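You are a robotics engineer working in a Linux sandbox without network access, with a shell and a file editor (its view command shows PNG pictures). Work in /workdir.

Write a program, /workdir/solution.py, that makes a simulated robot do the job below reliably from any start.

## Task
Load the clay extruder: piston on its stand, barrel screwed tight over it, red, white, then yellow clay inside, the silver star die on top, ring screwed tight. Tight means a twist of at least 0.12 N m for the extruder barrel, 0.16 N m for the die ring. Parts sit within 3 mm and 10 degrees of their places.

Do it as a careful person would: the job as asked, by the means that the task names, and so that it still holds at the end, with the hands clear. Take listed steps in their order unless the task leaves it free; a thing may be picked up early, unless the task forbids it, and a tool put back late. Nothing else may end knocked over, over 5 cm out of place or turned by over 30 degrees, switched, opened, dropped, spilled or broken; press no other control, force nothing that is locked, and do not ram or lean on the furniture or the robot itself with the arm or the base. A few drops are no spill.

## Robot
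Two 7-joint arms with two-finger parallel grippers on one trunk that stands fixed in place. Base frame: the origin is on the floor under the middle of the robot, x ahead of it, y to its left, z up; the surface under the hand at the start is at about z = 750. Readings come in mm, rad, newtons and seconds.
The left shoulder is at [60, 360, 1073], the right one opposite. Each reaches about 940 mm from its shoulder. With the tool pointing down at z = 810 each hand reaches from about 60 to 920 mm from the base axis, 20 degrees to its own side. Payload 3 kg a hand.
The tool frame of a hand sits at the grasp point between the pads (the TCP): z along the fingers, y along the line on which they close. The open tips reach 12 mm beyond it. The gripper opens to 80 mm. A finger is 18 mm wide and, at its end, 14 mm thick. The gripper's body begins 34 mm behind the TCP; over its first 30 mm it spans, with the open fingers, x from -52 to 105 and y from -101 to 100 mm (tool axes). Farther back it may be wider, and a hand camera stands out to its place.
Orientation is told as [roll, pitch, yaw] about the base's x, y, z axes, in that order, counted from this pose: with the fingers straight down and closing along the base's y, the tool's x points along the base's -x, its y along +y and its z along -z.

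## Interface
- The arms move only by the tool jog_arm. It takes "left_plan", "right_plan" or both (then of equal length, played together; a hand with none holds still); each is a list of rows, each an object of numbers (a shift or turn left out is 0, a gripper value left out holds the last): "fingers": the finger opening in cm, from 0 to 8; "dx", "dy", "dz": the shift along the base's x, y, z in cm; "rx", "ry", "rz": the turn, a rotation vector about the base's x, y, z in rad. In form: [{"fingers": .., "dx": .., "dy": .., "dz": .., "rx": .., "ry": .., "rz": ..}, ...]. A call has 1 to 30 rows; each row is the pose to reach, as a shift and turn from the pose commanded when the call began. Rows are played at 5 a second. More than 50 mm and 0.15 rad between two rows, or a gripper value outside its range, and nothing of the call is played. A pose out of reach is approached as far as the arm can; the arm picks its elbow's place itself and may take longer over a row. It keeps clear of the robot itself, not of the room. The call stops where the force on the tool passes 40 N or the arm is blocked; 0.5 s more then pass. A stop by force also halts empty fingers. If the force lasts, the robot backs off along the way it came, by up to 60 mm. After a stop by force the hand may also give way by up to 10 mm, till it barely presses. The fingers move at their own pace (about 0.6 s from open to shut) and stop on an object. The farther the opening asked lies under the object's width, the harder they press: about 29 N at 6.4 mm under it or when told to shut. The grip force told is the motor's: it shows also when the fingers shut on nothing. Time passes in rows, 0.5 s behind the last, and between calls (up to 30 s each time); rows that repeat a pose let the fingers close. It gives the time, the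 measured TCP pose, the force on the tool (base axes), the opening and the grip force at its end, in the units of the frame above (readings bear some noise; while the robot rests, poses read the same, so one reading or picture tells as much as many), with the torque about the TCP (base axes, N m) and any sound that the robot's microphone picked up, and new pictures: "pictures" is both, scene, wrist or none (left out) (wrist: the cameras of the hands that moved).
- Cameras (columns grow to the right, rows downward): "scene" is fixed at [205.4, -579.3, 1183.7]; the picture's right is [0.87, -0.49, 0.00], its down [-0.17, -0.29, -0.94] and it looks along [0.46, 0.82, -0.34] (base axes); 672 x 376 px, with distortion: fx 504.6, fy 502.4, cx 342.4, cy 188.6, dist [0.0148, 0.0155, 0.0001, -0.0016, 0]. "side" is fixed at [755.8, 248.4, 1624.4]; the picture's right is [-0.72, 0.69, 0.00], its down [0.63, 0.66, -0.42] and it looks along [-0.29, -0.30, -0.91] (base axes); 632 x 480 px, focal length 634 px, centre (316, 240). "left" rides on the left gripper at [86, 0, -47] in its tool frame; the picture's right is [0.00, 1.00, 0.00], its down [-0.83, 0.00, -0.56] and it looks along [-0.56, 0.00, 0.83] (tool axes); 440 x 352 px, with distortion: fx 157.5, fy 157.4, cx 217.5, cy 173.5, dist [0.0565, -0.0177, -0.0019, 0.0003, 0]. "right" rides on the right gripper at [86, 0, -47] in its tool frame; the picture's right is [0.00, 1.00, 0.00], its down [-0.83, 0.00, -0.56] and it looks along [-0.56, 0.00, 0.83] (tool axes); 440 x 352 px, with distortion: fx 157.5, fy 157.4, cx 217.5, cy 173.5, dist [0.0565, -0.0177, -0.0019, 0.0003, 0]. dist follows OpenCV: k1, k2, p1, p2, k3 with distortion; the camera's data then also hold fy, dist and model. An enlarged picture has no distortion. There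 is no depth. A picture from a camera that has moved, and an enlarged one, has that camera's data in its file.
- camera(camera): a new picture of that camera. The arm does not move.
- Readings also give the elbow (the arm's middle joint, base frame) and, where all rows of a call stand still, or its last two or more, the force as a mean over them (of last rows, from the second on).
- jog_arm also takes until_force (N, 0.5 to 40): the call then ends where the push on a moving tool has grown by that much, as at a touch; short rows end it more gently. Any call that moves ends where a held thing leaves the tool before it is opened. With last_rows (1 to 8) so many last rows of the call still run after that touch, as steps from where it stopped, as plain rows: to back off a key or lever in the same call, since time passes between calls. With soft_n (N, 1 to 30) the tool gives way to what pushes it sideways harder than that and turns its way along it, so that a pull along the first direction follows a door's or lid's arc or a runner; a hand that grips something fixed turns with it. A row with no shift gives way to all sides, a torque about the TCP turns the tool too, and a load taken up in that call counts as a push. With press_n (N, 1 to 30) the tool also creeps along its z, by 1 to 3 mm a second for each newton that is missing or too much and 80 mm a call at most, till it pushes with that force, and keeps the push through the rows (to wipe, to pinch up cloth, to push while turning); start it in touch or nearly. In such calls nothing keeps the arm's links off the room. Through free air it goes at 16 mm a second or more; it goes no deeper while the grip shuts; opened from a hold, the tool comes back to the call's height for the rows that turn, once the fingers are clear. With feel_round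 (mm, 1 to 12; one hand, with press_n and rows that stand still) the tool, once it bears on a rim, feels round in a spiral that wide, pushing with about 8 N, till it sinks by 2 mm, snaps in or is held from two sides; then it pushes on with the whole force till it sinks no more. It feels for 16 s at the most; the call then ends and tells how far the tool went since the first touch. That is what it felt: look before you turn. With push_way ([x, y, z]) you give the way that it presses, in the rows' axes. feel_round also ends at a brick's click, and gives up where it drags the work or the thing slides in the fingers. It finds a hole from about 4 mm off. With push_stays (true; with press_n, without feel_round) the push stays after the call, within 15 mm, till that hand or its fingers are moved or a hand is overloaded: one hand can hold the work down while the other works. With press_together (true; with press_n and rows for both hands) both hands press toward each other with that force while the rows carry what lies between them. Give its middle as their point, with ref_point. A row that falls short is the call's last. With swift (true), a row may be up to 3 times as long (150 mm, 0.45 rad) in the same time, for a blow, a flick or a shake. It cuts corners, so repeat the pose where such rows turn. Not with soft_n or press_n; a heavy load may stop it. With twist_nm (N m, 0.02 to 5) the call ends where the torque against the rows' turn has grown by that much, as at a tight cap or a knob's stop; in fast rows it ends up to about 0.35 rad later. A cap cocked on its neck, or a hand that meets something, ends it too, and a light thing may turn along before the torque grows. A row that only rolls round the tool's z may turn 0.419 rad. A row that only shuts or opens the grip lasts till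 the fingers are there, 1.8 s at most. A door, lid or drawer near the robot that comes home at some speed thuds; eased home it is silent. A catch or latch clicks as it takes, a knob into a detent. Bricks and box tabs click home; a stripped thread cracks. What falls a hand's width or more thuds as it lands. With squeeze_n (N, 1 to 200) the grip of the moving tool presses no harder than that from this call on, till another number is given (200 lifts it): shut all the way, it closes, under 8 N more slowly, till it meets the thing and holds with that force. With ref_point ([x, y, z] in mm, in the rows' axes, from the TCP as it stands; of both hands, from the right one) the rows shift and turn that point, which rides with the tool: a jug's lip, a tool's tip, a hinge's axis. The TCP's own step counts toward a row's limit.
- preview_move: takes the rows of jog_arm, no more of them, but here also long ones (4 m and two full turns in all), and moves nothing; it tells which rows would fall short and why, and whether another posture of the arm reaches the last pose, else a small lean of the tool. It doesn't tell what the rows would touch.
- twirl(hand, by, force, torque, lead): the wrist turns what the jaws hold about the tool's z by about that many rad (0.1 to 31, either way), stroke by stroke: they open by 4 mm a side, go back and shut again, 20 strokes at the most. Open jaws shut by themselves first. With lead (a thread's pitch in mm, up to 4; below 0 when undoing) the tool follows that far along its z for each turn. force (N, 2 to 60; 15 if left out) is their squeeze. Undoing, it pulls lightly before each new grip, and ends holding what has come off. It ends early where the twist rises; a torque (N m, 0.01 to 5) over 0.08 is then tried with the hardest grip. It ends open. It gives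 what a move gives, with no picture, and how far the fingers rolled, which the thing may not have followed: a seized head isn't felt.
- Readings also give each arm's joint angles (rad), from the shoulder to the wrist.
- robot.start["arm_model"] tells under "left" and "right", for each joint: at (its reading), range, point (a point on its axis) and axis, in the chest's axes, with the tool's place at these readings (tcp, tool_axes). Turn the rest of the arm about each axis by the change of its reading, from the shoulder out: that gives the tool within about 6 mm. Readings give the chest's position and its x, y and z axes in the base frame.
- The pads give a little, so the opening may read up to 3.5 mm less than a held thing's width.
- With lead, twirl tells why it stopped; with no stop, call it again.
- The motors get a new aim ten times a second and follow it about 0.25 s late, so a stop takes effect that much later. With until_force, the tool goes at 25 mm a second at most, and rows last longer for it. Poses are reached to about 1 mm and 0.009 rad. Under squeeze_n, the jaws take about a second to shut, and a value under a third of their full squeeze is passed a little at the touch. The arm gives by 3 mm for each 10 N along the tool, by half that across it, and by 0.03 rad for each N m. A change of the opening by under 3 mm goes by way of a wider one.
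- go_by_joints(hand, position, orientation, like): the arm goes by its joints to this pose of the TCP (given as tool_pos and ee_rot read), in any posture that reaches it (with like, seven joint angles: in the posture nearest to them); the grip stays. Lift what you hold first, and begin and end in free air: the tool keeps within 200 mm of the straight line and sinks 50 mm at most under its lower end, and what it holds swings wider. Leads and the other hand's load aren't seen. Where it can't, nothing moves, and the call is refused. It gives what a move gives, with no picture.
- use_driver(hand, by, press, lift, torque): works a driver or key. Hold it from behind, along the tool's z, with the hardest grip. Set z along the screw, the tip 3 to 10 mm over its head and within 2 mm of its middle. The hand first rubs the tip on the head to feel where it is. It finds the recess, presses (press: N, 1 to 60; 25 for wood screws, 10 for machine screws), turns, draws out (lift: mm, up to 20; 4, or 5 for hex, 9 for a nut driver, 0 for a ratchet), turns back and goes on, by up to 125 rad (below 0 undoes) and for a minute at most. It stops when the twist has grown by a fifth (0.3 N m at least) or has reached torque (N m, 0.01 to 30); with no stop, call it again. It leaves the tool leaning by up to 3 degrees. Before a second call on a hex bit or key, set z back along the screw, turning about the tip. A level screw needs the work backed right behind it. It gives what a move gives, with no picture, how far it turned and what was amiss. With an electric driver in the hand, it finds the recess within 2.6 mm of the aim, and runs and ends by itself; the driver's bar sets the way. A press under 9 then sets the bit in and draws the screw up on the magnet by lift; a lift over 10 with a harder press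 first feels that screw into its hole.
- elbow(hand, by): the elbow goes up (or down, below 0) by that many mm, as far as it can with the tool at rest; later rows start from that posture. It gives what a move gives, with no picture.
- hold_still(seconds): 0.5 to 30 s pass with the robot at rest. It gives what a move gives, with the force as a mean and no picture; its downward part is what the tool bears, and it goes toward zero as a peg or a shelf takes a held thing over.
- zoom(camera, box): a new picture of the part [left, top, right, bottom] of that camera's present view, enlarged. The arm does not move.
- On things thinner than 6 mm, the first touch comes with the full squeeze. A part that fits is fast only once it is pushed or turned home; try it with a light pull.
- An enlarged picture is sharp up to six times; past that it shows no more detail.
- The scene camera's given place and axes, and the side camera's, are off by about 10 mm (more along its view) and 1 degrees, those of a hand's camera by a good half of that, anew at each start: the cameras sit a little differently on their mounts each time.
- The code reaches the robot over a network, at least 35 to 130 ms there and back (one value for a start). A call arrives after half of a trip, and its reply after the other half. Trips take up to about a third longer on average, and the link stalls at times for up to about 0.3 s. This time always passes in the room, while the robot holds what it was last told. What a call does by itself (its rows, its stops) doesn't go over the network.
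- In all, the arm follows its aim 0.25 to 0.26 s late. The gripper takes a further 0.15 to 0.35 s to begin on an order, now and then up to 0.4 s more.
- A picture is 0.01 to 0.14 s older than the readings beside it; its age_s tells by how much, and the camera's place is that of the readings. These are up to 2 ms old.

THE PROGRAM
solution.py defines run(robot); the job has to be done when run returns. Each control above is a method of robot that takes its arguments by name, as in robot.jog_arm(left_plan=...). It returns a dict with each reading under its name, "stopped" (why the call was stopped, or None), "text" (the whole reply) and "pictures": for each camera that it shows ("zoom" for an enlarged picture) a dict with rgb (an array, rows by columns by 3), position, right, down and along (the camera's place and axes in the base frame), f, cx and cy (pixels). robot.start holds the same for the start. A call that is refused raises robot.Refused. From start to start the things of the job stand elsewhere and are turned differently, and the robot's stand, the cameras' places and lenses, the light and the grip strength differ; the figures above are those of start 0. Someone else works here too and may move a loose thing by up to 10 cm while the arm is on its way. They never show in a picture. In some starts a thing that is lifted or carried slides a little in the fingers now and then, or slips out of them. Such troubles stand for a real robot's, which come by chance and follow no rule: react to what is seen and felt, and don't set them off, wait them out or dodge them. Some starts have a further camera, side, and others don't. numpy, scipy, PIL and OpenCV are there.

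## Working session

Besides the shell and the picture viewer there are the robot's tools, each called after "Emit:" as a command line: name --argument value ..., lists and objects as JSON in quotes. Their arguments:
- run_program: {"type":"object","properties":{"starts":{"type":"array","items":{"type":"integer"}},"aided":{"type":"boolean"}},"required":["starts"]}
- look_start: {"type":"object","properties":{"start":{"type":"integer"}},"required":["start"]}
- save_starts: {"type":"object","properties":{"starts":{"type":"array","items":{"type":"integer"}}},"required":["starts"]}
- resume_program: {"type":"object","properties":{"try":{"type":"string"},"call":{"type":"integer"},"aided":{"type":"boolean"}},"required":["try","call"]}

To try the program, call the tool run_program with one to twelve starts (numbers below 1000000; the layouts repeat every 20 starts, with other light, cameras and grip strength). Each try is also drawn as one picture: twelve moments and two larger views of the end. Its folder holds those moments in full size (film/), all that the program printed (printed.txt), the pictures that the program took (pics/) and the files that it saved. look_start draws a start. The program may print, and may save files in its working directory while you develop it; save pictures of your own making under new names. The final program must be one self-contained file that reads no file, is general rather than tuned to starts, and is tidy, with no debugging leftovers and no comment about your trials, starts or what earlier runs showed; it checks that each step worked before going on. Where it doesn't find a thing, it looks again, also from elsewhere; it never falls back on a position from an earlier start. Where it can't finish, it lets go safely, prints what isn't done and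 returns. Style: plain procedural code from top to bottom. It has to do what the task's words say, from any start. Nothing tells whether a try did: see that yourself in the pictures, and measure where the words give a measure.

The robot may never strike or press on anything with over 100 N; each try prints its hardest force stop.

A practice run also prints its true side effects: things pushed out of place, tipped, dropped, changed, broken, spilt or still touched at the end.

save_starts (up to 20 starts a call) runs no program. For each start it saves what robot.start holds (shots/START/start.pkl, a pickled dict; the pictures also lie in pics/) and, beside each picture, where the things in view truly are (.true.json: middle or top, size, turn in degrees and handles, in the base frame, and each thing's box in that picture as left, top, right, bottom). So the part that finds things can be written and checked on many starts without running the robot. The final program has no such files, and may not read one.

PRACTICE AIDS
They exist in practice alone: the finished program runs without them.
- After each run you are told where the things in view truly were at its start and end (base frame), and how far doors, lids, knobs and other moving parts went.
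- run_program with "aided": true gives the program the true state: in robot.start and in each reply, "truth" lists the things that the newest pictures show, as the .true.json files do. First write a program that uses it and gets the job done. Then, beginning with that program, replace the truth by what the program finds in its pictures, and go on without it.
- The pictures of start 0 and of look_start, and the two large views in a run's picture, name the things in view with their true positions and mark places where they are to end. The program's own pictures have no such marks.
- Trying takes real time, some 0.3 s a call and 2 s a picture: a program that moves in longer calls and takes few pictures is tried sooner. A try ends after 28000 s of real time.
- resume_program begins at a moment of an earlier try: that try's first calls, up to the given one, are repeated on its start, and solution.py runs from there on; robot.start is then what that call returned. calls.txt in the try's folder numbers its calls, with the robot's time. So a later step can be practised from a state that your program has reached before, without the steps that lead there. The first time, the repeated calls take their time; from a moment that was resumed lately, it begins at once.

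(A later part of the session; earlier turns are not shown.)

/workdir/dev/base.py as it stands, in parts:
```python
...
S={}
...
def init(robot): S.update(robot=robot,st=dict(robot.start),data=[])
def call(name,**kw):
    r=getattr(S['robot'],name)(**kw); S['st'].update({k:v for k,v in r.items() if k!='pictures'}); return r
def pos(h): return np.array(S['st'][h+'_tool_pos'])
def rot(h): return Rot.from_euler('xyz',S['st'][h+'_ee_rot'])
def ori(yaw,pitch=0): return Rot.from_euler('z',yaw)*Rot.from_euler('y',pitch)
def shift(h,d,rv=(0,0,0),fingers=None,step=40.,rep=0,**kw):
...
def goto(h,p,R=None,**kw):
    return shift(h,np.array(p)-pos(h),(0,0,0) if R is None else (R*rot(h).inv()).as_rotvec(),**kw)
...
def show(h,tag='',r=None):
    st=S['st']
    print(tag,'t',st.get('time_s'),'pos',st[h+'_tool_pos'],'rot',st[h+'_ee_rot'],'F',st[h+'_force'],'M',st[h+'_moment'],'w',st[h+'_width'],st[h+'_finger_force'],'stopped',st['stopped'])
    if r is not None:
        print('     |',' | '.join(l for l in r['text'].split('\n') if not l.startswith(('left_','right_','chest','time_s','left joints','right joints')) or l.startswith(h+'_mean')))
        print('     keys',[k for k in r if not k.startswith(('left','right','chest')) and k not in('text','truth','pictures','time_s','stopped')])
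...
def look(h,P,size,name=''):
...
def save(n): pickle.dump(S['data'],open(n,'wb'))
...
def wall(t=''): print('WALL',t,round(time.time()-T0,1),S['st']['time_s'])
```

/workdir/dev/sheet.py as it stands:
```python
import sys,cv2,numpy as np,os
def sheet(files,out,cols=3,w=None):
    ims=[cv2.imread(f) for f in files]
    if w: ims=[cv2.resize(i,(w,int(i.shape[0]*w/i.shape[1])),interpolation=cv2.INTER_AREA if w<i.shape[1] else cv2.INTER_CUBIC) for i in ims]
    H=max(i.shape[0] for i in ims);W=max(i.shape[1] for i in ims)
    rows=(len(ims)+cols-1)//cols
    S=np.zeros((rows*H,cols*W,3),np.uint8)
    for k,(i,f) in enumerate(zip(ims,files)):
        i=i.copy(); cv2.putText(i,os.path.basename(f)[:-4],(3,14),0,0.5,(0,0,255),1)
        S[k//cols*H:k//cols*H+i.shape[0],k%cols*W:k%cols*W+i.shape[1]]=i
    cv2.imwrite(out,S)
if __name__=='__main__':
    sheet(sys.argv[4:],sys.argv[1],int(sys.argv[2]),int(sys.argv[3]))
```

Emit:
resume_program --try "006_start0" --call 48 --aided true

```text
start 0: the program ran to its end; ended at 374 s after 84 calls; force stops 0; side effects: ex ring is still touched; picture: runs/009_start0/film.png
truly, at the start (base frame, mm): piston middle [739.0, 104.0, 766.0], turned 81.0 degrees; clay slug middle [601.0, 109.0, 767.0], turned -100.0 degrees; clay slug middle [594.0, -111.0, 767.0], turned -56.0 degrees; clay slug middle [664.0, 182.0, 767.0], turned -147.0 degrees; star die middle [698.0, -138.0, 770.0], turned -134.0 degrees; extruder barrel middle [597.0, 32.0, 798.0], turned -24.0 degrees; die ring middle [599.0, 188.0, 766.0], turned -43.0 degrees; square die middle [635.0, -148.0, 770.0], turned -90.0 degrees; notebook middle [615.0, 385.0, 756.0], turned 7.0 degrees; scale power key middle [781.0, -324.0, 772.0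], slid to -0.0 (shut 0.0, open 2.0); extruder stand middle [705.0, 20.0, 809.0], turned -90.0 degrees; clay work board middle [670.0, 20.0, 754.0], turned -90.0 degrees; scale tare key middle [778.0, -418.0, 772.0], slid to -0.0 (shut 0.0, open 2.0)
truly, at the end (base frame, mm): clay slug middle [700.0, 19.0, 874.0], turned -106.0 degrees; clay slug middle [701.0, 18.0, 890.0], turned -47.0 degrees; clay slug middle [670.0, 176.0, 767.0], turned -90.0 degrees; star die middle [699.0, 19.0, 928.0], turned -135.0 degrees; extruder barrel middle [700.0, 18.0, 884.0], turned -16.0 degrees; die ring middle [700.0, 18.0, 927.0], turned 26.0 degrees; extruder stand middle [705.0, 18.0, 809.0], turned -90.0 degrees; clay work board middle [670.0, 19.0, 754.0], turned -90.0 degrees; square die middle [635.0, -149.0, 770.0], turned -90.0 degrees; scale power key middle [781.0, -324.0, 772.0], slid to -0.0 (shut 0.0, open 2.0); microfibre cloth middle [865.0, 218.0, 761.0], its own corners [[789.0, 301.0, 753.0], [785.0, 291.0, 759.0], [773.0, 286.0, 762.0], [795.0, 302.0, 770.0]], 27% lying open; scale tare key middle [778.0, -418.0, 772.0], slid to -0.0 (shut 0.0, open 2.0); digital scale middle [848.0, -373.0, 762.0], turned -92.0 degrees; notebook middle [615.0, 385.0, 756.0], turned 7.0 degrees; unbaked clay toadstool middle [850.0, 400.0, 782.0], turned -70.0 degrees; catalyst bottle middle [900.0, -545.0, 804.0], turned -105.0 degrees
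truly, parts that move: scale power key slides from 0 (shut) to 2 (open) mm: -0 at the start, -0 to -0 on the way, -0 at the end; scale tare key slides from 0 (shut) to 2 (open) mm: -0 at the start, -0 to -0 on the way, -0 at the end; top pedestal drawer slides from 0 (shut) to 455 (open) mm: 0 at the start, 0 to 0 on the way, 0 at the end
 13.0 stopped None
     | right_mean force: [0.05, -0.27, -0.08]
     keys []
    exact [ 0.5 -0.8  1. ] [-3.  2. -1.]
    exact [-0.1  0.4 -0.1] [-2.  2. -2.]
insert t 342.5 pos [699.7, 19.5, 941.9] rot [0.0, -0.002, 1.572] F [0.7, -0.4, -0.5] M [-0.03, 0.0, 0.04] w 14.1 13.0 stopped stopped in row 9 (right hand): the force on the tool changed by as much as was asked; the commanded pose now lies on the row's line, as far along as the tool got
     | stopped in row 9 (right hand): the force on the tool changed by as much as was asked; the commanded pose now lies on the row's line, as far along as the tool got
     keys ['stopped in row 9 (right hand)']
   T star die [700.0, 19.0, 932.0] -134.0 0 [921.0, 943.0] {}
press t 344.7 pos [699.5, 19.7, 938.5] rot [-0.005, -0.003, 1.571] F [-0.7, -3.2, 7.4] M [-0.03, 0.02, 0.02] w 14.1 13.3 stopped None
     | right_mean force: [0.1, -2.68, 5.68]
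     keys []
open t 346.6 pos [699.5, 19.7, 938.6] rot [-0.002, -0.002, 1.572] F [0.5, -0.7, -0.2] M [-0.03, 0.0, 0.01] w 40.4 0.0 stopped None
     | right_mean force: [0.08, -0.17, 0.18]
     keys []
   T star die [700.0, 19.0, 928.0] -134.0 0 [917.0, 939.0] {}
   T extruder barrel [700.0, 18.0, 884.0] -16.0 0 [844.0, 923.0] {}
   T extruder stand [705.0, 18.0, 809.0] -90.0 0 [759.0, 860.0] {}
WALL  194.5 350.4
down t 356.7 pos [599.9, 188.3, 773.4] rot [-0.004, 0.002, 0.0] F [0.5, -0.1, -0.1] M [-0.02, -0.02, 0.02] w 60.0 0.0 stopped None
grip t 359.0 pos [599.8, 188.3, 773.4] rot [-0.003, 0.002, -0.009] F [0.6, -0.1, 0.6] M [-0.05, -0.06, -0.04] w 34.3 23.4 stopped None
     | left_mean force: [0.09, -0.04, -0.08]
     keys []
    exact [-0.6 -1.   0.3] [-1.86  0.72  0.  ]
    exact [-0.1  0.   0.4] [-1.86  0.73  1.  ]
insert t 371.6 pos [700.1, 18.6, 933.9] rot [0.0, -0.002, 1.2] F [3.4, -1.6, -0.3] M [-0.01, -0.02, 0.02] w 34.3 23.0 stopped stopped in row 26 (left hand): the force on the tool changed by as much as was asked; the commanded pose now lies on the row's line, as far along as the tool got
     | stopped in row 26 (left hand): the force on the tool changed by as much as was asked; the commanded pose now lies on the row's line, as far along as the tool got
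     keys ['stopped in row 26 (left hand)']
   T die ring [700.0, 18.0, 927.0] 26.0 0 [920.0, 934.0] {}
press t 374.0 pos [700.0, 18.7, 933.8] rot [0.002, -0.003, 1.2] F [2.4, -1.0, 5.0] M [0.07, 0.11, 0.02] w 34.3 23.7 stopped None
     | left_mean force: [2.25, -1.1, 4.58]
     keys []
WALL  264.9 374.0
```

```bash
cd /workdir; grep -v "keys\|exact" runs/009*/printed.txt | cut -c1-250; ls runs/009*/pics | grep png | tr '\n' ' '; python3 dev/sheet.py view/a.png 4 490 $(ls runs/009_start0/pics/*zoom*.png | tail -16)
```

```text
WALL pic 80.7 240.7
WALL roll 82.4 243.1
grip t 244.5 pos [698.9, 18.6, 901.7] rot [0.005, 0.007, 0.78] F [-0.4, 0.5, 0.9] M [0.03, 0.01, -0.03] w 29.4 29.2 stopped None
     | left_mean force: [0.2, -0.07, 0.04]
press t 246.2 pos [699.0, 18.5, 901.6] rot [0.005, 0.007, 0.78] F [-3.2, 1.7, 8.3] M [0.07, 0.11, 0.01] w 29.4 29.0 stopped None
     | left_mean force: [-2.75, 1.61, 7.89]
tight t 250.4 pos [699.2, 18.7, 901.4] rot [0.002, 0.003, 0.513] F [-0.3, 0.8, -0.1] M [0.02, -0.02, -0.12] w 29.1 29.4 stopped stopped in row 8 (left hand): the torque grew by the amount asked; the commanded pose is now the measured one
     | stopped in row 8 (left hand): the torque grew by the amount asked; the commanded pose is now the measured one
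WALL  94.4 250.4
 t 251.6 pos [699.2, 18.7, 901.4] rot [0.002, 0.003, 0.513] F [0.0, 1.3, -0.1] M [-0.02, -0.03, -0.12] w 29.1 28.5 stopped None
 t 252.7 pos [699.2, 18.7, 901.4] rot [0.001, 0.003, 0.515] F [0.2, 0.4, 0.2] M [-0.04, -0.01, -0.1] w 29.1 28.2 stopped None
 t 253.9 pos [699.2, 18.7, 901.4] rot [0.001, 0.003, 0.515] F [-0.8, -0.2, 0.8] M [-0.02, -0.06, -0.09] w 29.1 28.6 stopped None
   T extruder barrel [700.0, 19.0, 884.0] -16.0 0 [844.0, 923.0] {}
   T extruder stand [705.0, 19.0, 809.0] -90.0 0 [759.0, 860.0] {}
down t 262.6 pos [601.4, 109.2, 777.0] rot [-0.005, 0.0, -0.801] F [0.1, 0.3, -0.6] M [0.0, -0.01, 0.01] w 45.4 0.1 stopped None
grip t 265.6 pos [601.4, 109.2, 777.0] rot [-0.005, 0.0, -0.801] F [-0.3, -0.6, 0.1] M [-0.01, -0.02, 0.01] w 20.2 8.1 stopped None
     | left_mean force: [0.08, -0.09, -0.09]
insert t 275.5 pos [699.3, 18.2, 936.9] rot [0.001, 0.007, -0.801] F [0.1, 0.7, -0.1] M [0.0, 0.0, 0.0] w 20.2 8.3 stopped None
     | 
open t 277.0 pos [699.3, 18.2, 936.9] rot [0.001, 0.007, -0.801] F [0.2, 0.2, -0.8] M [0.0, 0.0, 0.02] w 40.1 0.0 stopped None
     | left_mean force: [-0.05, 0.15, 0.03]
   T clay slug [701.0, 20.0, 874.0] -106.0 0 [866.0, 882.0] {}
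   T clay slug [594.0, -111.0, 767.0] -56.0 0 [759.0, 775.0] {}
   T clay slug [664.0, 181.0, 767.0] -147.0 0 [759.0, 775.0] {}
   T clay slug [701.0, 20.0, 874.0] -106.0 0 [866.0, 882.0] {}
   T clay slug [594.0, -111.0, 767.0] -56.0 0 [759.0, 775.0] {}
   T clay slug [664.0, 181.0, 767.0] -147.0 0 [759.0, 775.0] {}
WALL  123.2 280.7
down t 285.9 pos [594.3, -112.0, 776.9] rot [0.003, 0.006, 0.799] F [-1.2, 0.0, 0.6] M [-0.01, 0.0, -0.03] w 45.0 0.1 stopped None
grip t 288.9 pos [594.2, -112.0, 777.0] rot [0.003, 0.006, 0.799] F [0.0, -0.3, -0.6] M [0.0, 0.04, 0.0] w 19.8 8.6 stopped None
     | right_mean force: [0.02, -0.08, -0.09]
insert t 297.4 pos [700.4, 21.2, 940.4] rot [0.001, 0.002, 0.797] F [0.9, -0.3, 0.2] M [-0.02, 0.0, 0.0] w 19.8 9.1 stopped stopped in row 11 (right hand): the force on the tool changed by as much as was asked; the commanded pose now lies on the row'
     | stopped in row 11 (right hand): the force on the tool changed by as much as was asked; the commanded pose now lies on the row's line, as far along as the tool got
open t 298.8 pos [700.3, 21.2, 940.4] rot [0.001, 0.002, 0.797] F [0.8, 0.2, -0.2] M [-0.02, 0.03, 0.02] w 39.8 0.0 stopped None
     | right_mean force: [-0.02, -0.26, 0.14]
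   T clay slug [701.0, 20.0, 874.0] -106.0 0 [866.0, 882.0] {}
   T clay slug [700.0, 18.0, 925.0] -53.0 31 [910.0, 939.0] {}
   T clay slug [664.0, 181.0, 767.0] -147.0 0 [759.0, 775.0] {}
   T clay slug [701.0, 20.0, 874.0] -106.0 0 [866.0, 882.0] {}
   T clay slug [700.0, 18.0, 925.0] -53.0 31 [910.0, 939.0] {}
   T clay slug [664.0, 181.0, 767.0] -147.0 0 [759.0, 775.0] {}
WALL  143.3 302.8
down t 307.9 pos [664.1, 181.8, 777.5] rot [0.001, -0.002, -1.569] F [-0.7, -0.8, 0.7] M [0.01, -0.01, -0.03] w 44.9 0.0 stopped None
grip t 310.8 pos [664.0, 181.8, 777.5] rot [0.001, -0.002, -1.569] F [0.0, -1.0, 0.3] M [-0.02, 0.01, -0.01] w 20.5 7.8 stopped None
     | left_mean force: [-0.03, 0.31, 0.02]
insert t 321.2 pos [700.8, 19.7, 947.6] rot [-0.004, 0.001, -1.569] F [-0.3, 4.0, 1.0] M [0.06, -0.01, -0.02] w 20.0 8.6 stopped stopped in row 4 (left hand): the force on the tool changed by as much as was asked; the commanded pose now lies on the r
     | stopped in row 4 (left hand): the force on the tool changed by as much as was asked; the commanded pose now lies on the row's line, as far along as the tool got
open t 323.1 pos [700.6, 19.6, 947.7] rot [-0.003, 0.005, -1.567] F [-0.6, 0.3, -0.6] M [0.0, -0.03, 0.02] w 40.0 0.1 stopped None
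     | left_mean force: [-0.14, 1.29, 0.46] | heard: thud
   T clay slug [701.0, 19.0, 874.0] -106.0 0 [866.0, 882.0] {}
   T clay slug [701.0, 18.0, 890.0] -47.0 0 [882.0, 898.0] {}
   T clay slug [671.0, 175.0, 767.0] -90.0 0 [759.0, 775.0] {}
   T clay slug [701.0, 19.0, 874.0] -106.0 0 [866.0, 882.0] {}
   T clay slug [701.0, 18.0, 890.0] -47.0 0 [882.0, 898.0] {}
   T clay slug [671.0, 175.0, 767.0] -90.0 0 [759.0, 775.0] {}
WALL  166.4 326.9
down t 332.0 pos [699.0, -137.8, 780.3] rot [-0.002, -0.002, 1.572] F [0.4, 0.0, -0.4] M [0.04, -0.01, -0.01] w 39.8 0.0 stopped None
grip t 334.4 pos [699.0, -137.7, 780.4] rot [-0.002, -0.002, 1.572] F [-0.2, -0.2, -0.9] M [0.02, -0.01, -0.01] w 14.1 13.0 stopped None
     | right_mean force: [0.05, -0.27, -0.08]
insert t 342.5 pos [699.7, 19.5, 941.9] rot [0.0, -0.002, 1.572] F [0.7, -0.4, -0.5] M [-0.03, 0.0, 0.04] w 14.1 13.0 stopped stopped in row 9 (right hand): the force on the tool changed by as much as was asked; the commanded pose now lies on the row
     | stopped in row 9 (right hand): the force on the tool changed by as much as was asked; the commanded pose now lies on the row's line, as far along as the tool got
   T star die [700.0, 19.0, 932.0] -134.0 0 [921.0, 943.0] {}
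press t 344.7 pos [699.5, 19.7, 938.5] rot [-0.005, -0.003, 1.571] F [-0.7, -3.2, 7.4] M [-0.03, 0.02, 0.02] w 14.1 13.3 stopped None
     | right_mean force: [0.1, -2.68, 5.68]
open t 346.6 pos [699.5, 19.7, 938.6] rot [-0.002, -0.002, 1.572] F [0.5, -0.7, -0.2] M [-0.03, 0.0, 0.01] w 40.4 0.0 stopped None
     | right_mean force: [0.08, -0.17, 0.18]
   T star die [700.0, 19.0, 928.0] -134.0 0 [917.0, 939.0] {}
   T extruder barrel [700.0, 18.0, 884.0] -16.0 0 [844.0, 923.0] {}
   T extruder stand [705.0, 18.0, 809.0] -90.0 0 [759.0, 860.0] {}
WALL  194.5 350.4
down t 356.7 pos [599.9, 188.3, 773.4] rot [-0.004, 0.002, 0.0] F [0.5, -0.1, -0.1] M [-0.02, -0.02, 0.02] w 60.0 0.0 stopped None
grip t 359.0 pos [599.8, 188.3, 773.4] rot [-0.003, 0.002, -0.009] F [0.6, -0.1, 0.6] M [-0.05, -0.06, -0.04] w 34.3 23.4 stopped None
     | left_mean force: [0.09, -0.04, -0.08]
insert t 371.6 pos [700.1, 18.6, 933.9] rot [0.0, -0.002, 1.2] F [3.4, -1.6, -0.3] M [-0.01, -0.02, 0.02] w 34.3 23.0 stopped stopped in row 26 (left hand): the force on the tool changed by as much as was asked; the commanded pose now lies on the row
     | stopped in row 26 (left hand): the force on the tool changed by as much as was asked; the commanded pose now lies on the row's line, as far along as the tool got
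   T die ring [700.0, 18.0, 927.0] 26.0 0 [920.0, 934.0] {}
press t 374.0 pos [700.0, 18.7, 933.8] rot [0.002, -0.003, 1.2] F [2.4, -1.0, 5.0] M [0.07, 0.11, 0.02] w 34.3 23.7 stopped None
     | left_mean force: [2.25, -1.1, 4.58]
WALL  264.9 374.0
063_scene.png 074_zoom.png 084_zoom.png 088_zoom.png 089_side.png 099_zoom.png 104_zoom.png 105_side.png 117_zoom.png 121_zoom.png 122_side.png 132_zoom.png 133_zoom.png 135_zoom.png 139_zoom.png 149_zoom.png 150_zoom.png 153_zoom.png 
```

View /workdir/view/a.png

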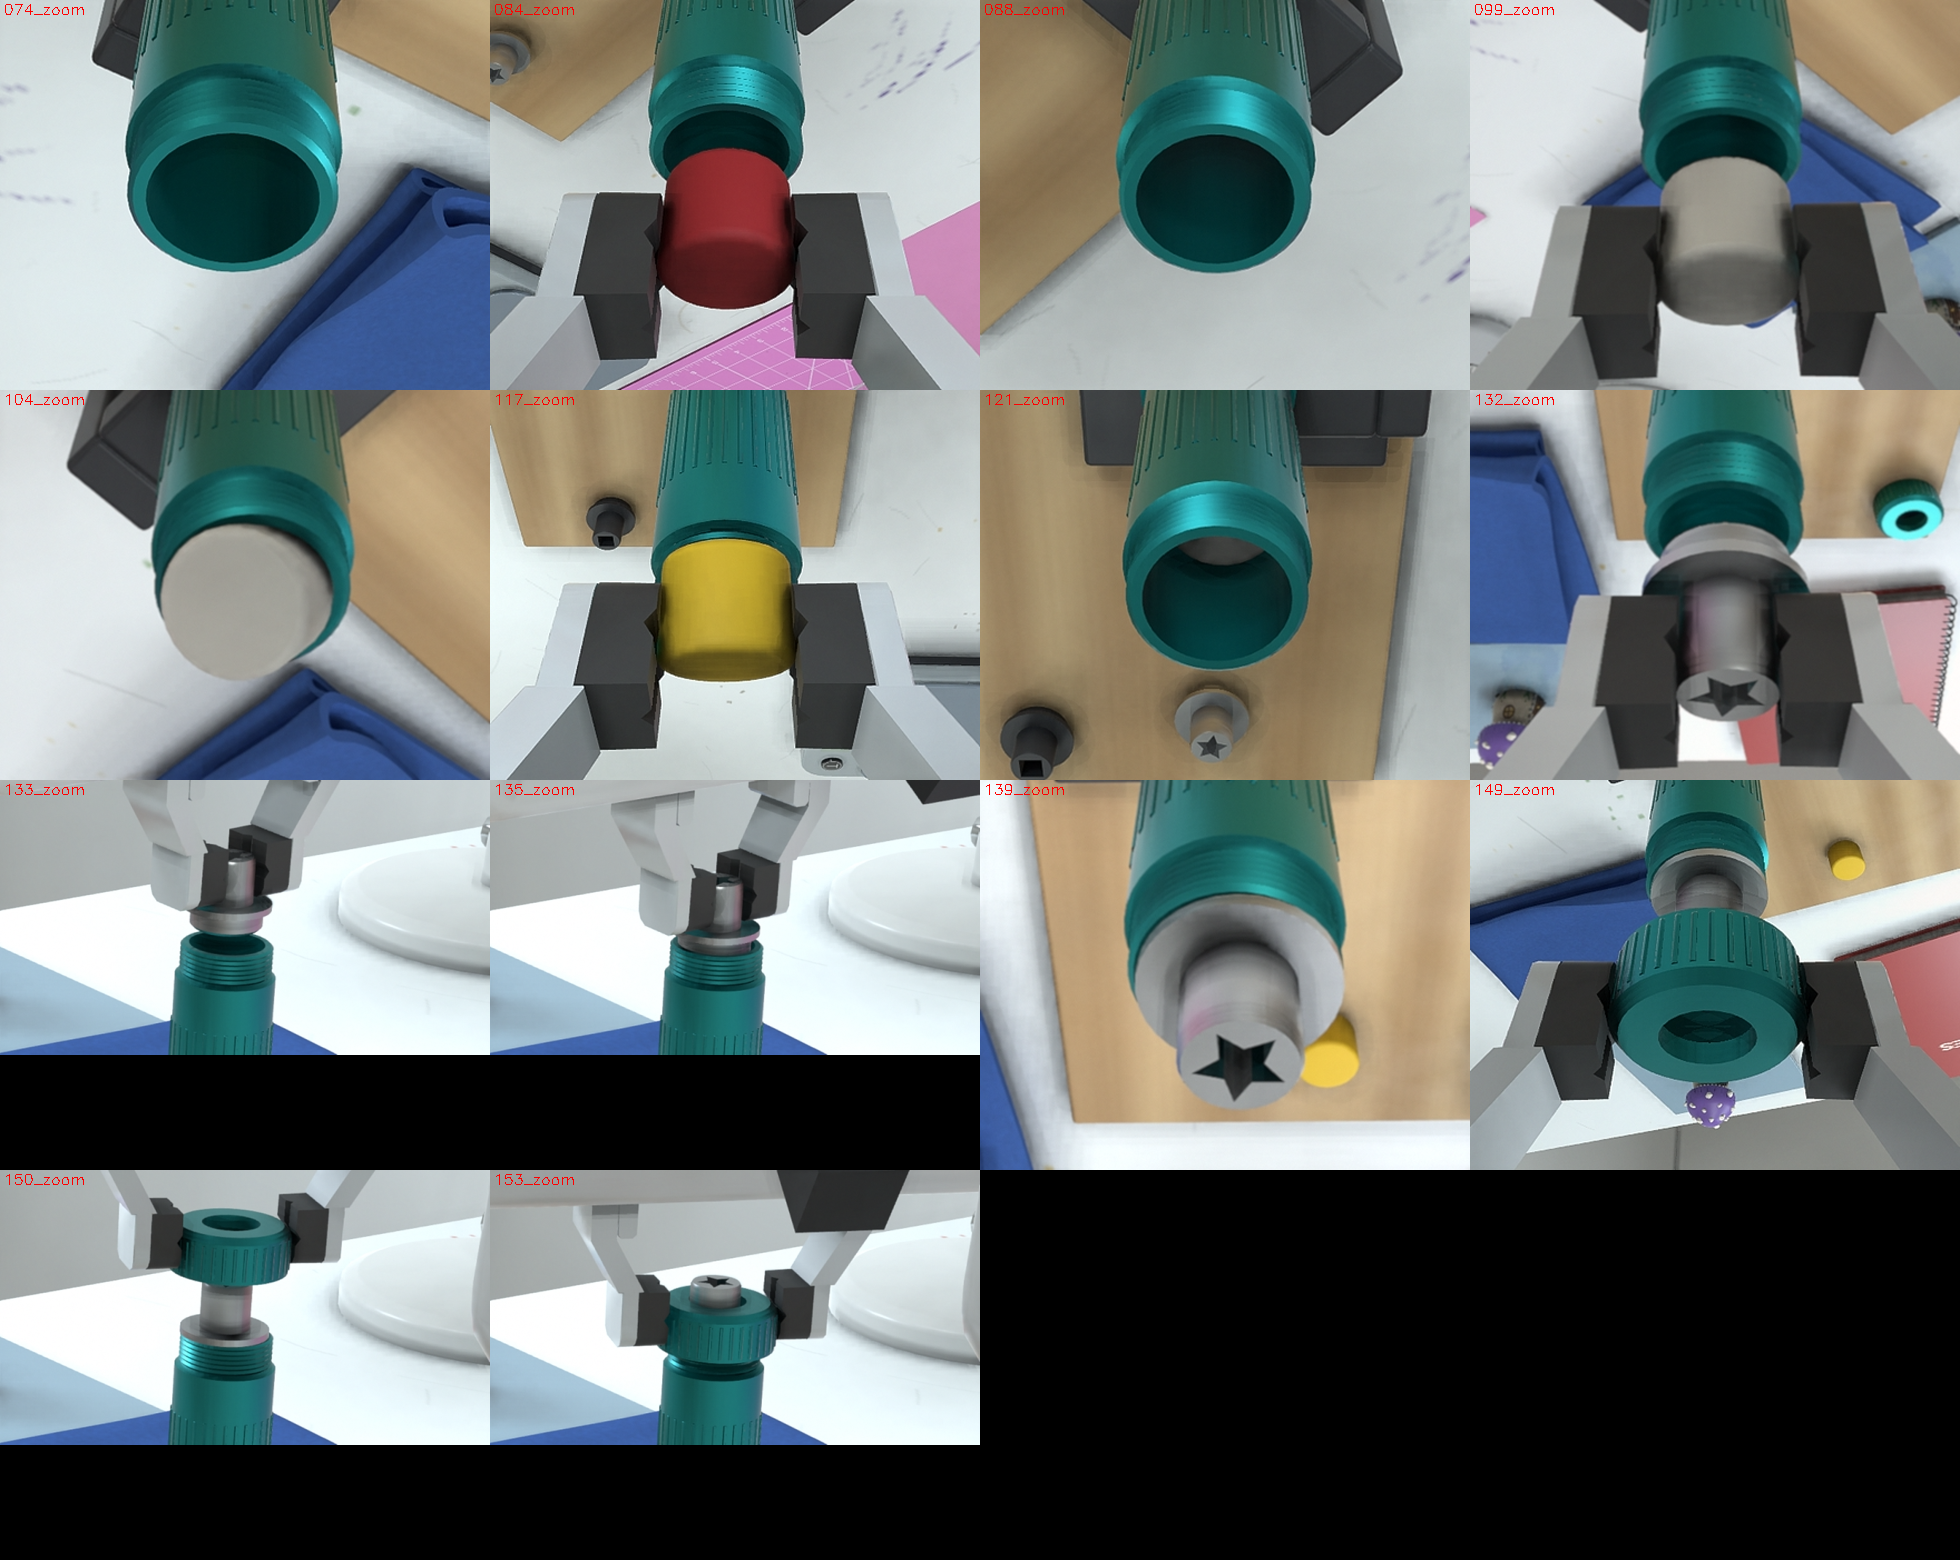

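```bash
cd /workdir; cat dev/base.py > solution.py; cat >> solution.py <<'EOF'

def run(robot):
    init(robot)
    h='left'
    start=pos(h)
    goto(h,[700,20,940],rep=3)
    cmd=np.array([700,20,940.])
    def seq(tag,moves,rows=1,rep=0,rv=None,**kw):
        nonlocal cmd
        out=[];rr=[]
        for i,d in enumerate(moves):
            d=np.array(d,float)
            shift(h,d,(0,0,0) if rv is None else np.array(rv)*(-1)**i,step=max(np.linalg.norm(d),1e-3)/rows+1e-6,rep=rep,**kw); cmd=cmd+d
            out.append(pos(h)-cmd); rr.append(np.array(S['st'][h+'_ee_rot'])*1000)
        print(tag,'mean',np.mean(out,0).round(2),'std',np.std(out,0).round(2),'rot std',np.std(rr,0))
        print('    ',' '.join('%.1f,%.1f,%.1f'%tuple(e) for e in out))
        if rv is not None: print('    ',' '.join('%.0f,%.0f,%.0f'%tuple(e) for e in rr))
    seq('x2 rep3',[(2,0,0),(-2,0,0)]*5,rep=3)
    seq('z3 rep3',[(0,0,-3),(0,0,3)]*5,rep=3)
    seq('z3 rep0',[(0,0,-3),(0,0,3)]*5,rep=0)
    seq('z3 rep1',[(0,0,-3),(0,0,3)]*5,rep=1)
    seq('z10 10rows rep3',[(0,0,-10),(0,0,10)]*5,rows=10,rep=3)
    seq('z10 1row rep3',[(0,0,-10),(0,0,10)]*5,rows=1,rep=3)
    seq('z10 1row rep0',[(0,0,-10),(0,0,10)]*5,rows=1,rep=0)
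    seq('z10 2row rep3 until',[(0,0,-10),(0,0,10)]*5,rows=2,rep=3,until_force=4)
    seq('x.3 rep3',[(.3,0,0)]*6+[(-.3,0,0)]*6,rep=3)
    seq('z3 rep3 rot',[(0,0,-3),(0,0,3)]*5,rep=3,rv=(0.003,0,0))
    seq('y30 rep3',[(0,30,0),(0,-30,0)]*4,rep=3)
    seq('z3 rep3 rot big',[(0,0,-3),(0,0,3)]*5,rep=3,rv=(0,0,0.1))
    wall()
EOF
```

```text
(no output)
```

Emit:
run_program --starts '[0]' --aided true

```text
start 0: the program ran to its end; ended at 181 s after 121 calls; force stops 0; side effects: none; picture: runs/010_start0/film.png
truly, at the start (base frame, mm): piston middle [739.0, 104.0, 766.0], turned 81.0 degrees; clay slug middle [601.0, 109.0, 767.0], turned -100.0 degrees; clay slug middle [594.0, -111.0, 767.0], turned -56.0 degrees; clay slug middle [664.0, 182.0, 767.0], turned -147.0 degrees; star die middle [698.0, -138.0, 770.0], turned -134.0 degrees; extruder barrel middle [597.0, 32.0, 798.0], turned -24.0 degrees; die ring middle [599.0, 188.0, 766.0], turned -43.0 degrees; square die middle [635.0, -148.0, 770.0], turned -90.0 degrees; notebook middle [615.0, 385.0, 756.0], turned 7.0 degrees; scale power key middle [781.0, -324.0, 772.0], slid to -0.0 (shut 0.0, open 2.0); extruder stand middle [705.0, 20.0, 809.0], turned -90.0 degrees; clay work board middle [670.0, 20.0, 754.0], turned -90.0 degrees; scale tare key middle [778.0, -418.0, 772.0], slid to -0.0 (shut 0.0, open 2.0)
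truly, at the end (base frame, mm): piston middle [739.0, 104.0, 766.0], turned 81.0 degrees; clay slug middle [601.0, 109.0, 767.0], turned -100.0 degrees; clay slug middle [594.0, -111.0, 767.0], turned -56.0 degrees; clay slug middle [664.0, 182.0, 767.0], turned -147.0 degrees; star die middle [698.0, -138.0, 770.0], turned -134.0 degrees; extruder barrel middle [597.0, 32.0, 798.0], turned -24.0 degrees; die ring middle [599.0, 188.0, 766.0], turned -43.0 degrees; extruder stand middle [705.0, 20.0, 809.0], turned -90.0 degrees; clay work board middle [670.0, 20.0, 754.0], turned -90.0 degrees; square die middle [635.0, -148.0, 770.0], turned -90.0 degrees; microfibre cloth middle [865.0, 218.0, 761.0], its own corners [[789.0, 301.0, 753.0], [785.0, 291.0, 759.0], [773.0, 286.0, 762.0], [795.0, 302.0, 770.0]], 27% lying open; scale power key middle [781.0, -324.0, 772.0], slid to -0.0 (shut 0.0, open 2.0); notebook middle [615.0, 385.0, 756.0], turned 7.0 degrees; unbaked clay toadstool middle [850.0, 400.0, 782.0], turned -70.0 degrees; scale tare key middle [778.0, -418.0, 772.0], slid to -0.0 (shut 0.0, open 2.0); baking tile middle [850.0, 400.0, 753.0], turned -87.0 degrees
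truly, parts that move: scale power key slides from 0 (shut) to 2 (open) mm: -0 at the start, -0 to -0 on the way, -0 at the end; scale tare key slides from 0 (shut) to 2 (open) mm: -0 at the start, -0 to -0 on the way, -0 at the end
 std [0.46 0.21 0.37] rot std [0. 0. 0.]
     0.7,0.4,-0.1 0.0,0.2,-0.7 0.2,0.2,0.3 0.3,0.2,0.3 0.2,0.2,0.1 0.0,0.2,-0.4 -0.1,-0.1,-0.1 0.0,-0.4,-0.1 -1.0,0.2,0.6 -0.7,0.2,-0.4
z3 rep0 mean [-0.29  0.37 -0.05] std [0.5  0.22 0.43] rot std [0. 0. 0.]
     -0.9,0.1,-0.8 -0.8,0.3,0.1 -0.8,0.3,0.3 -0.5,0.8,0.0 -0.7,0.3,-0.5 -0.2,0.2,-0.2 0.3,0.1,-0.5 0.6,0.7,0.1 0.0,0.5,0.3 0.1,0.4,0.7
z3 rep1 mean [ 0.16  0.34 -0.13] std [0.33 0.32 0.31] rot std [0. 0. 0.]
     0.3,0.5,0.0 0.1,0.6,-0.2 0.1,0.3,0.2 -0.1,0.5,-0.4 -0.1,0.7,0.4 -0.1,0.5,0.1 -0.2,0.4,-0.6 0.7,-0.4,-0.6 0.1,0.4,-0.1 0.8,-0.1,-0.1
z10 10rows rep3 mean [-0.14 -0.01  0.  ] std [0.31 0.41 0.47] rot std [0. 0. 0.]
     -0.3,0.2,0.2 0.0,-0.2,-0.4 -0.4,-0.1,-0.8 0.6,0.5,0.8 -0.2,0.2,0.4 -0.5,0.5,0.0 -0.4,-0.5,0.6 0.1,-0.2,-0.2 -0.3,-0.8,-0.2 0.0,0.3,-0.4
z10 1row rep3 mean [ 0.31  0.5  -0.25] std [0.48 0.35 0.41] rot std [0. 0. 0.]
     -0.3,0.5,0.5 0.4,0.2,0.4 -0.3,0.8,-0.1 0.6,0.2,-0.1 0.0,0.7,-0.5 -0.2,0.8,-0.2 0.2,0.4,-0.5 0.8,0.2,-0.6 0.9,0.0,-0.8 1.0,1.2,-0.6
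z10 1row rep0 mean [ 0.09  0.68 -0.42] std [0.41 0.26 0.48] rot std [0.  0.8 0. ]
     0.6,0.2,-0.4 0.6,0.6,-0.6 0.7,0.5,0.5 -0.2,1.0,-0.2 0.2,0.5,-0.3 0.2,0.5,-1.1 -0.1,0.8,-0.3 -0.4,1.1,-0.4 -0.2,0.8,-0.1 -0.5,0.8,-1.3
z10 2row rep3 until mean [ 0.18  0.26 -0.21] std [0.35 0.49 0.45] rot std [0. 0. 0.]
     0.4,0.7,-0.2 -0.1,-0.3,-0.2 -0.2,-0.2,0.6 0.1,1.1,0.0 0.4,0.9,0.1 -0.4,0.3,-0.9 0.7,-0.2,-0.7 0.4,-0.1,-0.6 0.6,-0.1,0.3 -0.1,0.5,-0.5
x.3 rep3 mean [ 0.18  0.26 -0.23] std [0.39 0.28 0.44] rot std [0. 0. 0.]
     -0.4,0.4,-0.5 -0.7,0.5,-0.5 0.1,-0.2,-0.1 0.2,0.8,-0.4 0.6,0.1,-0.8 0.3,0.1,-0.7 0.6,0.1,-0.7 0.1,0.7,-0.4 0.1,0.2,0.4 0.4,0.2,0.4 0.7,0.2,0.4 0.1,0.0,0.1
z3 rep3 rot mean [-0.08  0.11  0.29] std [0.24 0.08 0.3 ] rot std [0. 0. 0.]
     0.1,0.1,0.2 -0.1,0.2,0.2 -0.3,0.1,0.8 -0.2,0.1,0.9 -0.2,-0.1,0.3 -0.3,0.2,0.1 -0.2,0.1,-0.1 -0.3,0.1,0.1 0.4,0.1,0.2 0.3,0.2,0.2
     0,0,0 0,0,0 0,0,0 0,0,0 0,0,0 0,0,0 0,0,0 0,0,0 0,0,0 0,0,0
y30 rep3 mean [-0.25 -0.04  0.49] std [0.69 0.36 0.68] rot std [0. 0. 0.]
     -0.2,0.6,-0.4 0.3,-0.1,0.1 0.4,0.2,0.5 0.4,-0.1,1.8 -0.1,-0.5,1.0 -0.3,0.1,0.2 -0.7,-0.6,-0.2 -1.8,0.1,0.9
z3 rep3 rot big mean [-0.35 -0.09 -0.  ] std [0.36 0.3  0.59] rot std [ 0.    0.94 49.93]
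     -0.8,-0.2,0.9 -0.7,0.0,0.6 -0.8,-0.5,0.7 -0.4,0.4,0.3 0.2,0.2,0.0 -0.1,0.0,-0.2 0.2,0.3,-0.7 -0.1,-0.4,-0.2 -0.5,-0.4,-0.4 -0.5,-0.3,-1.0
     0,0,100 0,0,-4 0,2,101 0,2,-2 0,2,98 0,1,0 0,2,100 0,0,2 0,0,98 0,0,2
WALL  180.0 180.6
```

```bash
cd /workdir; head -12 runs/010*/printed.txt
```

```text
x2 rep3 mean [ 0.23 -0.27 -0.24] std [0.17 0.35 0.56] rot std [0. 0. 0.]
     0.0,-1.1,0.6 0.1,0.1,0.6 0.2,-0.1,0.5 0.1,0.0,-0.3 0.4,0.0,-0.6 0.0,-0.1,-0.3 0.4,-0.1,-0.5 0.2,-0.3,-0.7 0.5,-0.5,-0.7 0.4,-0.6,-1.0
z3 rep3 mean [-0.04  0.13 -0.05] std [0.46 0.21 0.37] rot std [0. 0. 0.]
     0.7,0.4,-0.1 0.0,0.2,-0.7 0.2,0.2,0.3 0.3,0.2,0.3 0.2,0.2,0.1 0.0,0.2,-0.4 -0.1,-0.1,-0.1 0.0,-0.4,-0.1 -1.0,0.2,0.6 -0.7,0.2,-0.4
z3 rep0 mean [-0.29  0.37 -0.05] std [0.5  0.22 0.43] rot std [0. 0. 0.]
     -0.9,0.1,-0.8 -0.8,0.3,0.1 -0.8,0.3,0.3 -0.5,0.8,0.0 -0.7,0.3,-0.5 -0.2,0.2,-0.2 0.3,0.1,-0.5 0.6,0.7,0.1 0.0,0.5,0.3 0.1,0.4,0.7
z3 rep1 mean [ 0.16  0.34 -0.13] std [0.33 0.32 0.31] rot std [0. 0. 0.]
     0.3,0.5,0.0 0.1,0.6,-0.2 0.1,0.3,0.2 -0.1,0.5,-0.4 -0.1,0.7,0.4 -0.1,0.5,0.1 -0.2,0.4,-0.6 0.7,-0.4,-0.6 0.1,0.4,-0.1 0.8,-0.1,-0.1
z10 10rows rep3 mean [-0.14 -0.01  0.  ] std [0.31 0.41 0.47] rot std [0. 0. 0.]
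     -0.3,0.2,0.2 0.0,-0.2,-0.4 -0.4,-0.1,-0.8 0.6,0.5,0.8 -0.2,0.2,0.4 -0.5,0.5,0.0 -0.4,-0.5,0.6 0.1,-0.2,-0.2 -0.3,-0.8,-0.2 0.0,0.3,-0.4
z10 1row rep3 mean [ 0.31  0.5  -0.25] std [0.48 0.35 0.41] rot std [0. 0. 0.]
     -0.3,0.5,0.5 0.4,0.2,0.4 -0.3,0.8,-0.1 0.6,0.2,-0.1 0.0,0.7,-0.5 -0.2,0.8,-0.2 0.2,0.4,-0.5 0.8,0.2,-0.6 0.9,0.0,-0.8 1.0,1.2,-0.6
```

```bash
cd /workdir; cat dev/base.py > solution.py; cat >> solution.py <<'EOF'

def both(pl,pr,Rl=None,Rr=None):
    plans={}
    D={h:(np.array(p)-pos(h),np.zeros(3) if R is None else (R*rot(h).inv()).as_rotvec()) for h,p,R in (('left',pl,Rl),('right',pr,Rr))}
    n=int(max(max(np.ceil(np.linalg.norm(d)/45),np.ceil(np.linalg.norm(rv)/0.14)) for d,rv in D.values()))
    for h,(d,rv) in D.items():
        plans[h+'_plan']=[{k:float(v) for k,v in dict(dx=d[0]*a/10,dy=d[1]*a/10,dz=d[2]*a/10,rx=rv[0]*a,ry=rv[1]*a,rz=rv[2]*a).items()} for a in list(np.arange(1,n+1)/n)+[1.]]
    return call('jog_arm',**plans)
def run(robot):
    init(robot)
    T=[t for t in robot.start['truth'] if 'size' in t]
    S['data'].append(T)
    y=[t for t in T if t['name']=='extruder stand'][0]['centre'][1]
    both([720,y+135,990],[720,y-135,990])
    for h,s in (('left',1),('right',-1)):
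        look(h,[670,y+s*90,759],215,'survey')
        look(h,[670,y-s*20,759],300,'survey far')
    if y==-80:
        both([600,100,1000],[600,-230,1010],ori(0),ori(np.pi/2,-0.9)); show('left'); show('right')
        look('right',pos('left')+[0,0,90],330,'hand')
        shift('left',[0,0,0],[0,0,-np.pi/2],rep=1); show('left')
        look('right',pos('left')+[0,0,90],330,'hand')
        shift('left',[0,0,0],[0,0,np.pi*0.9],rep=1); show('left')
        look('right',pos('left')+[0,0,90],330,'hand')
    wall()
    save('survey.pkl')
EOF
```

```text
(no output)
```

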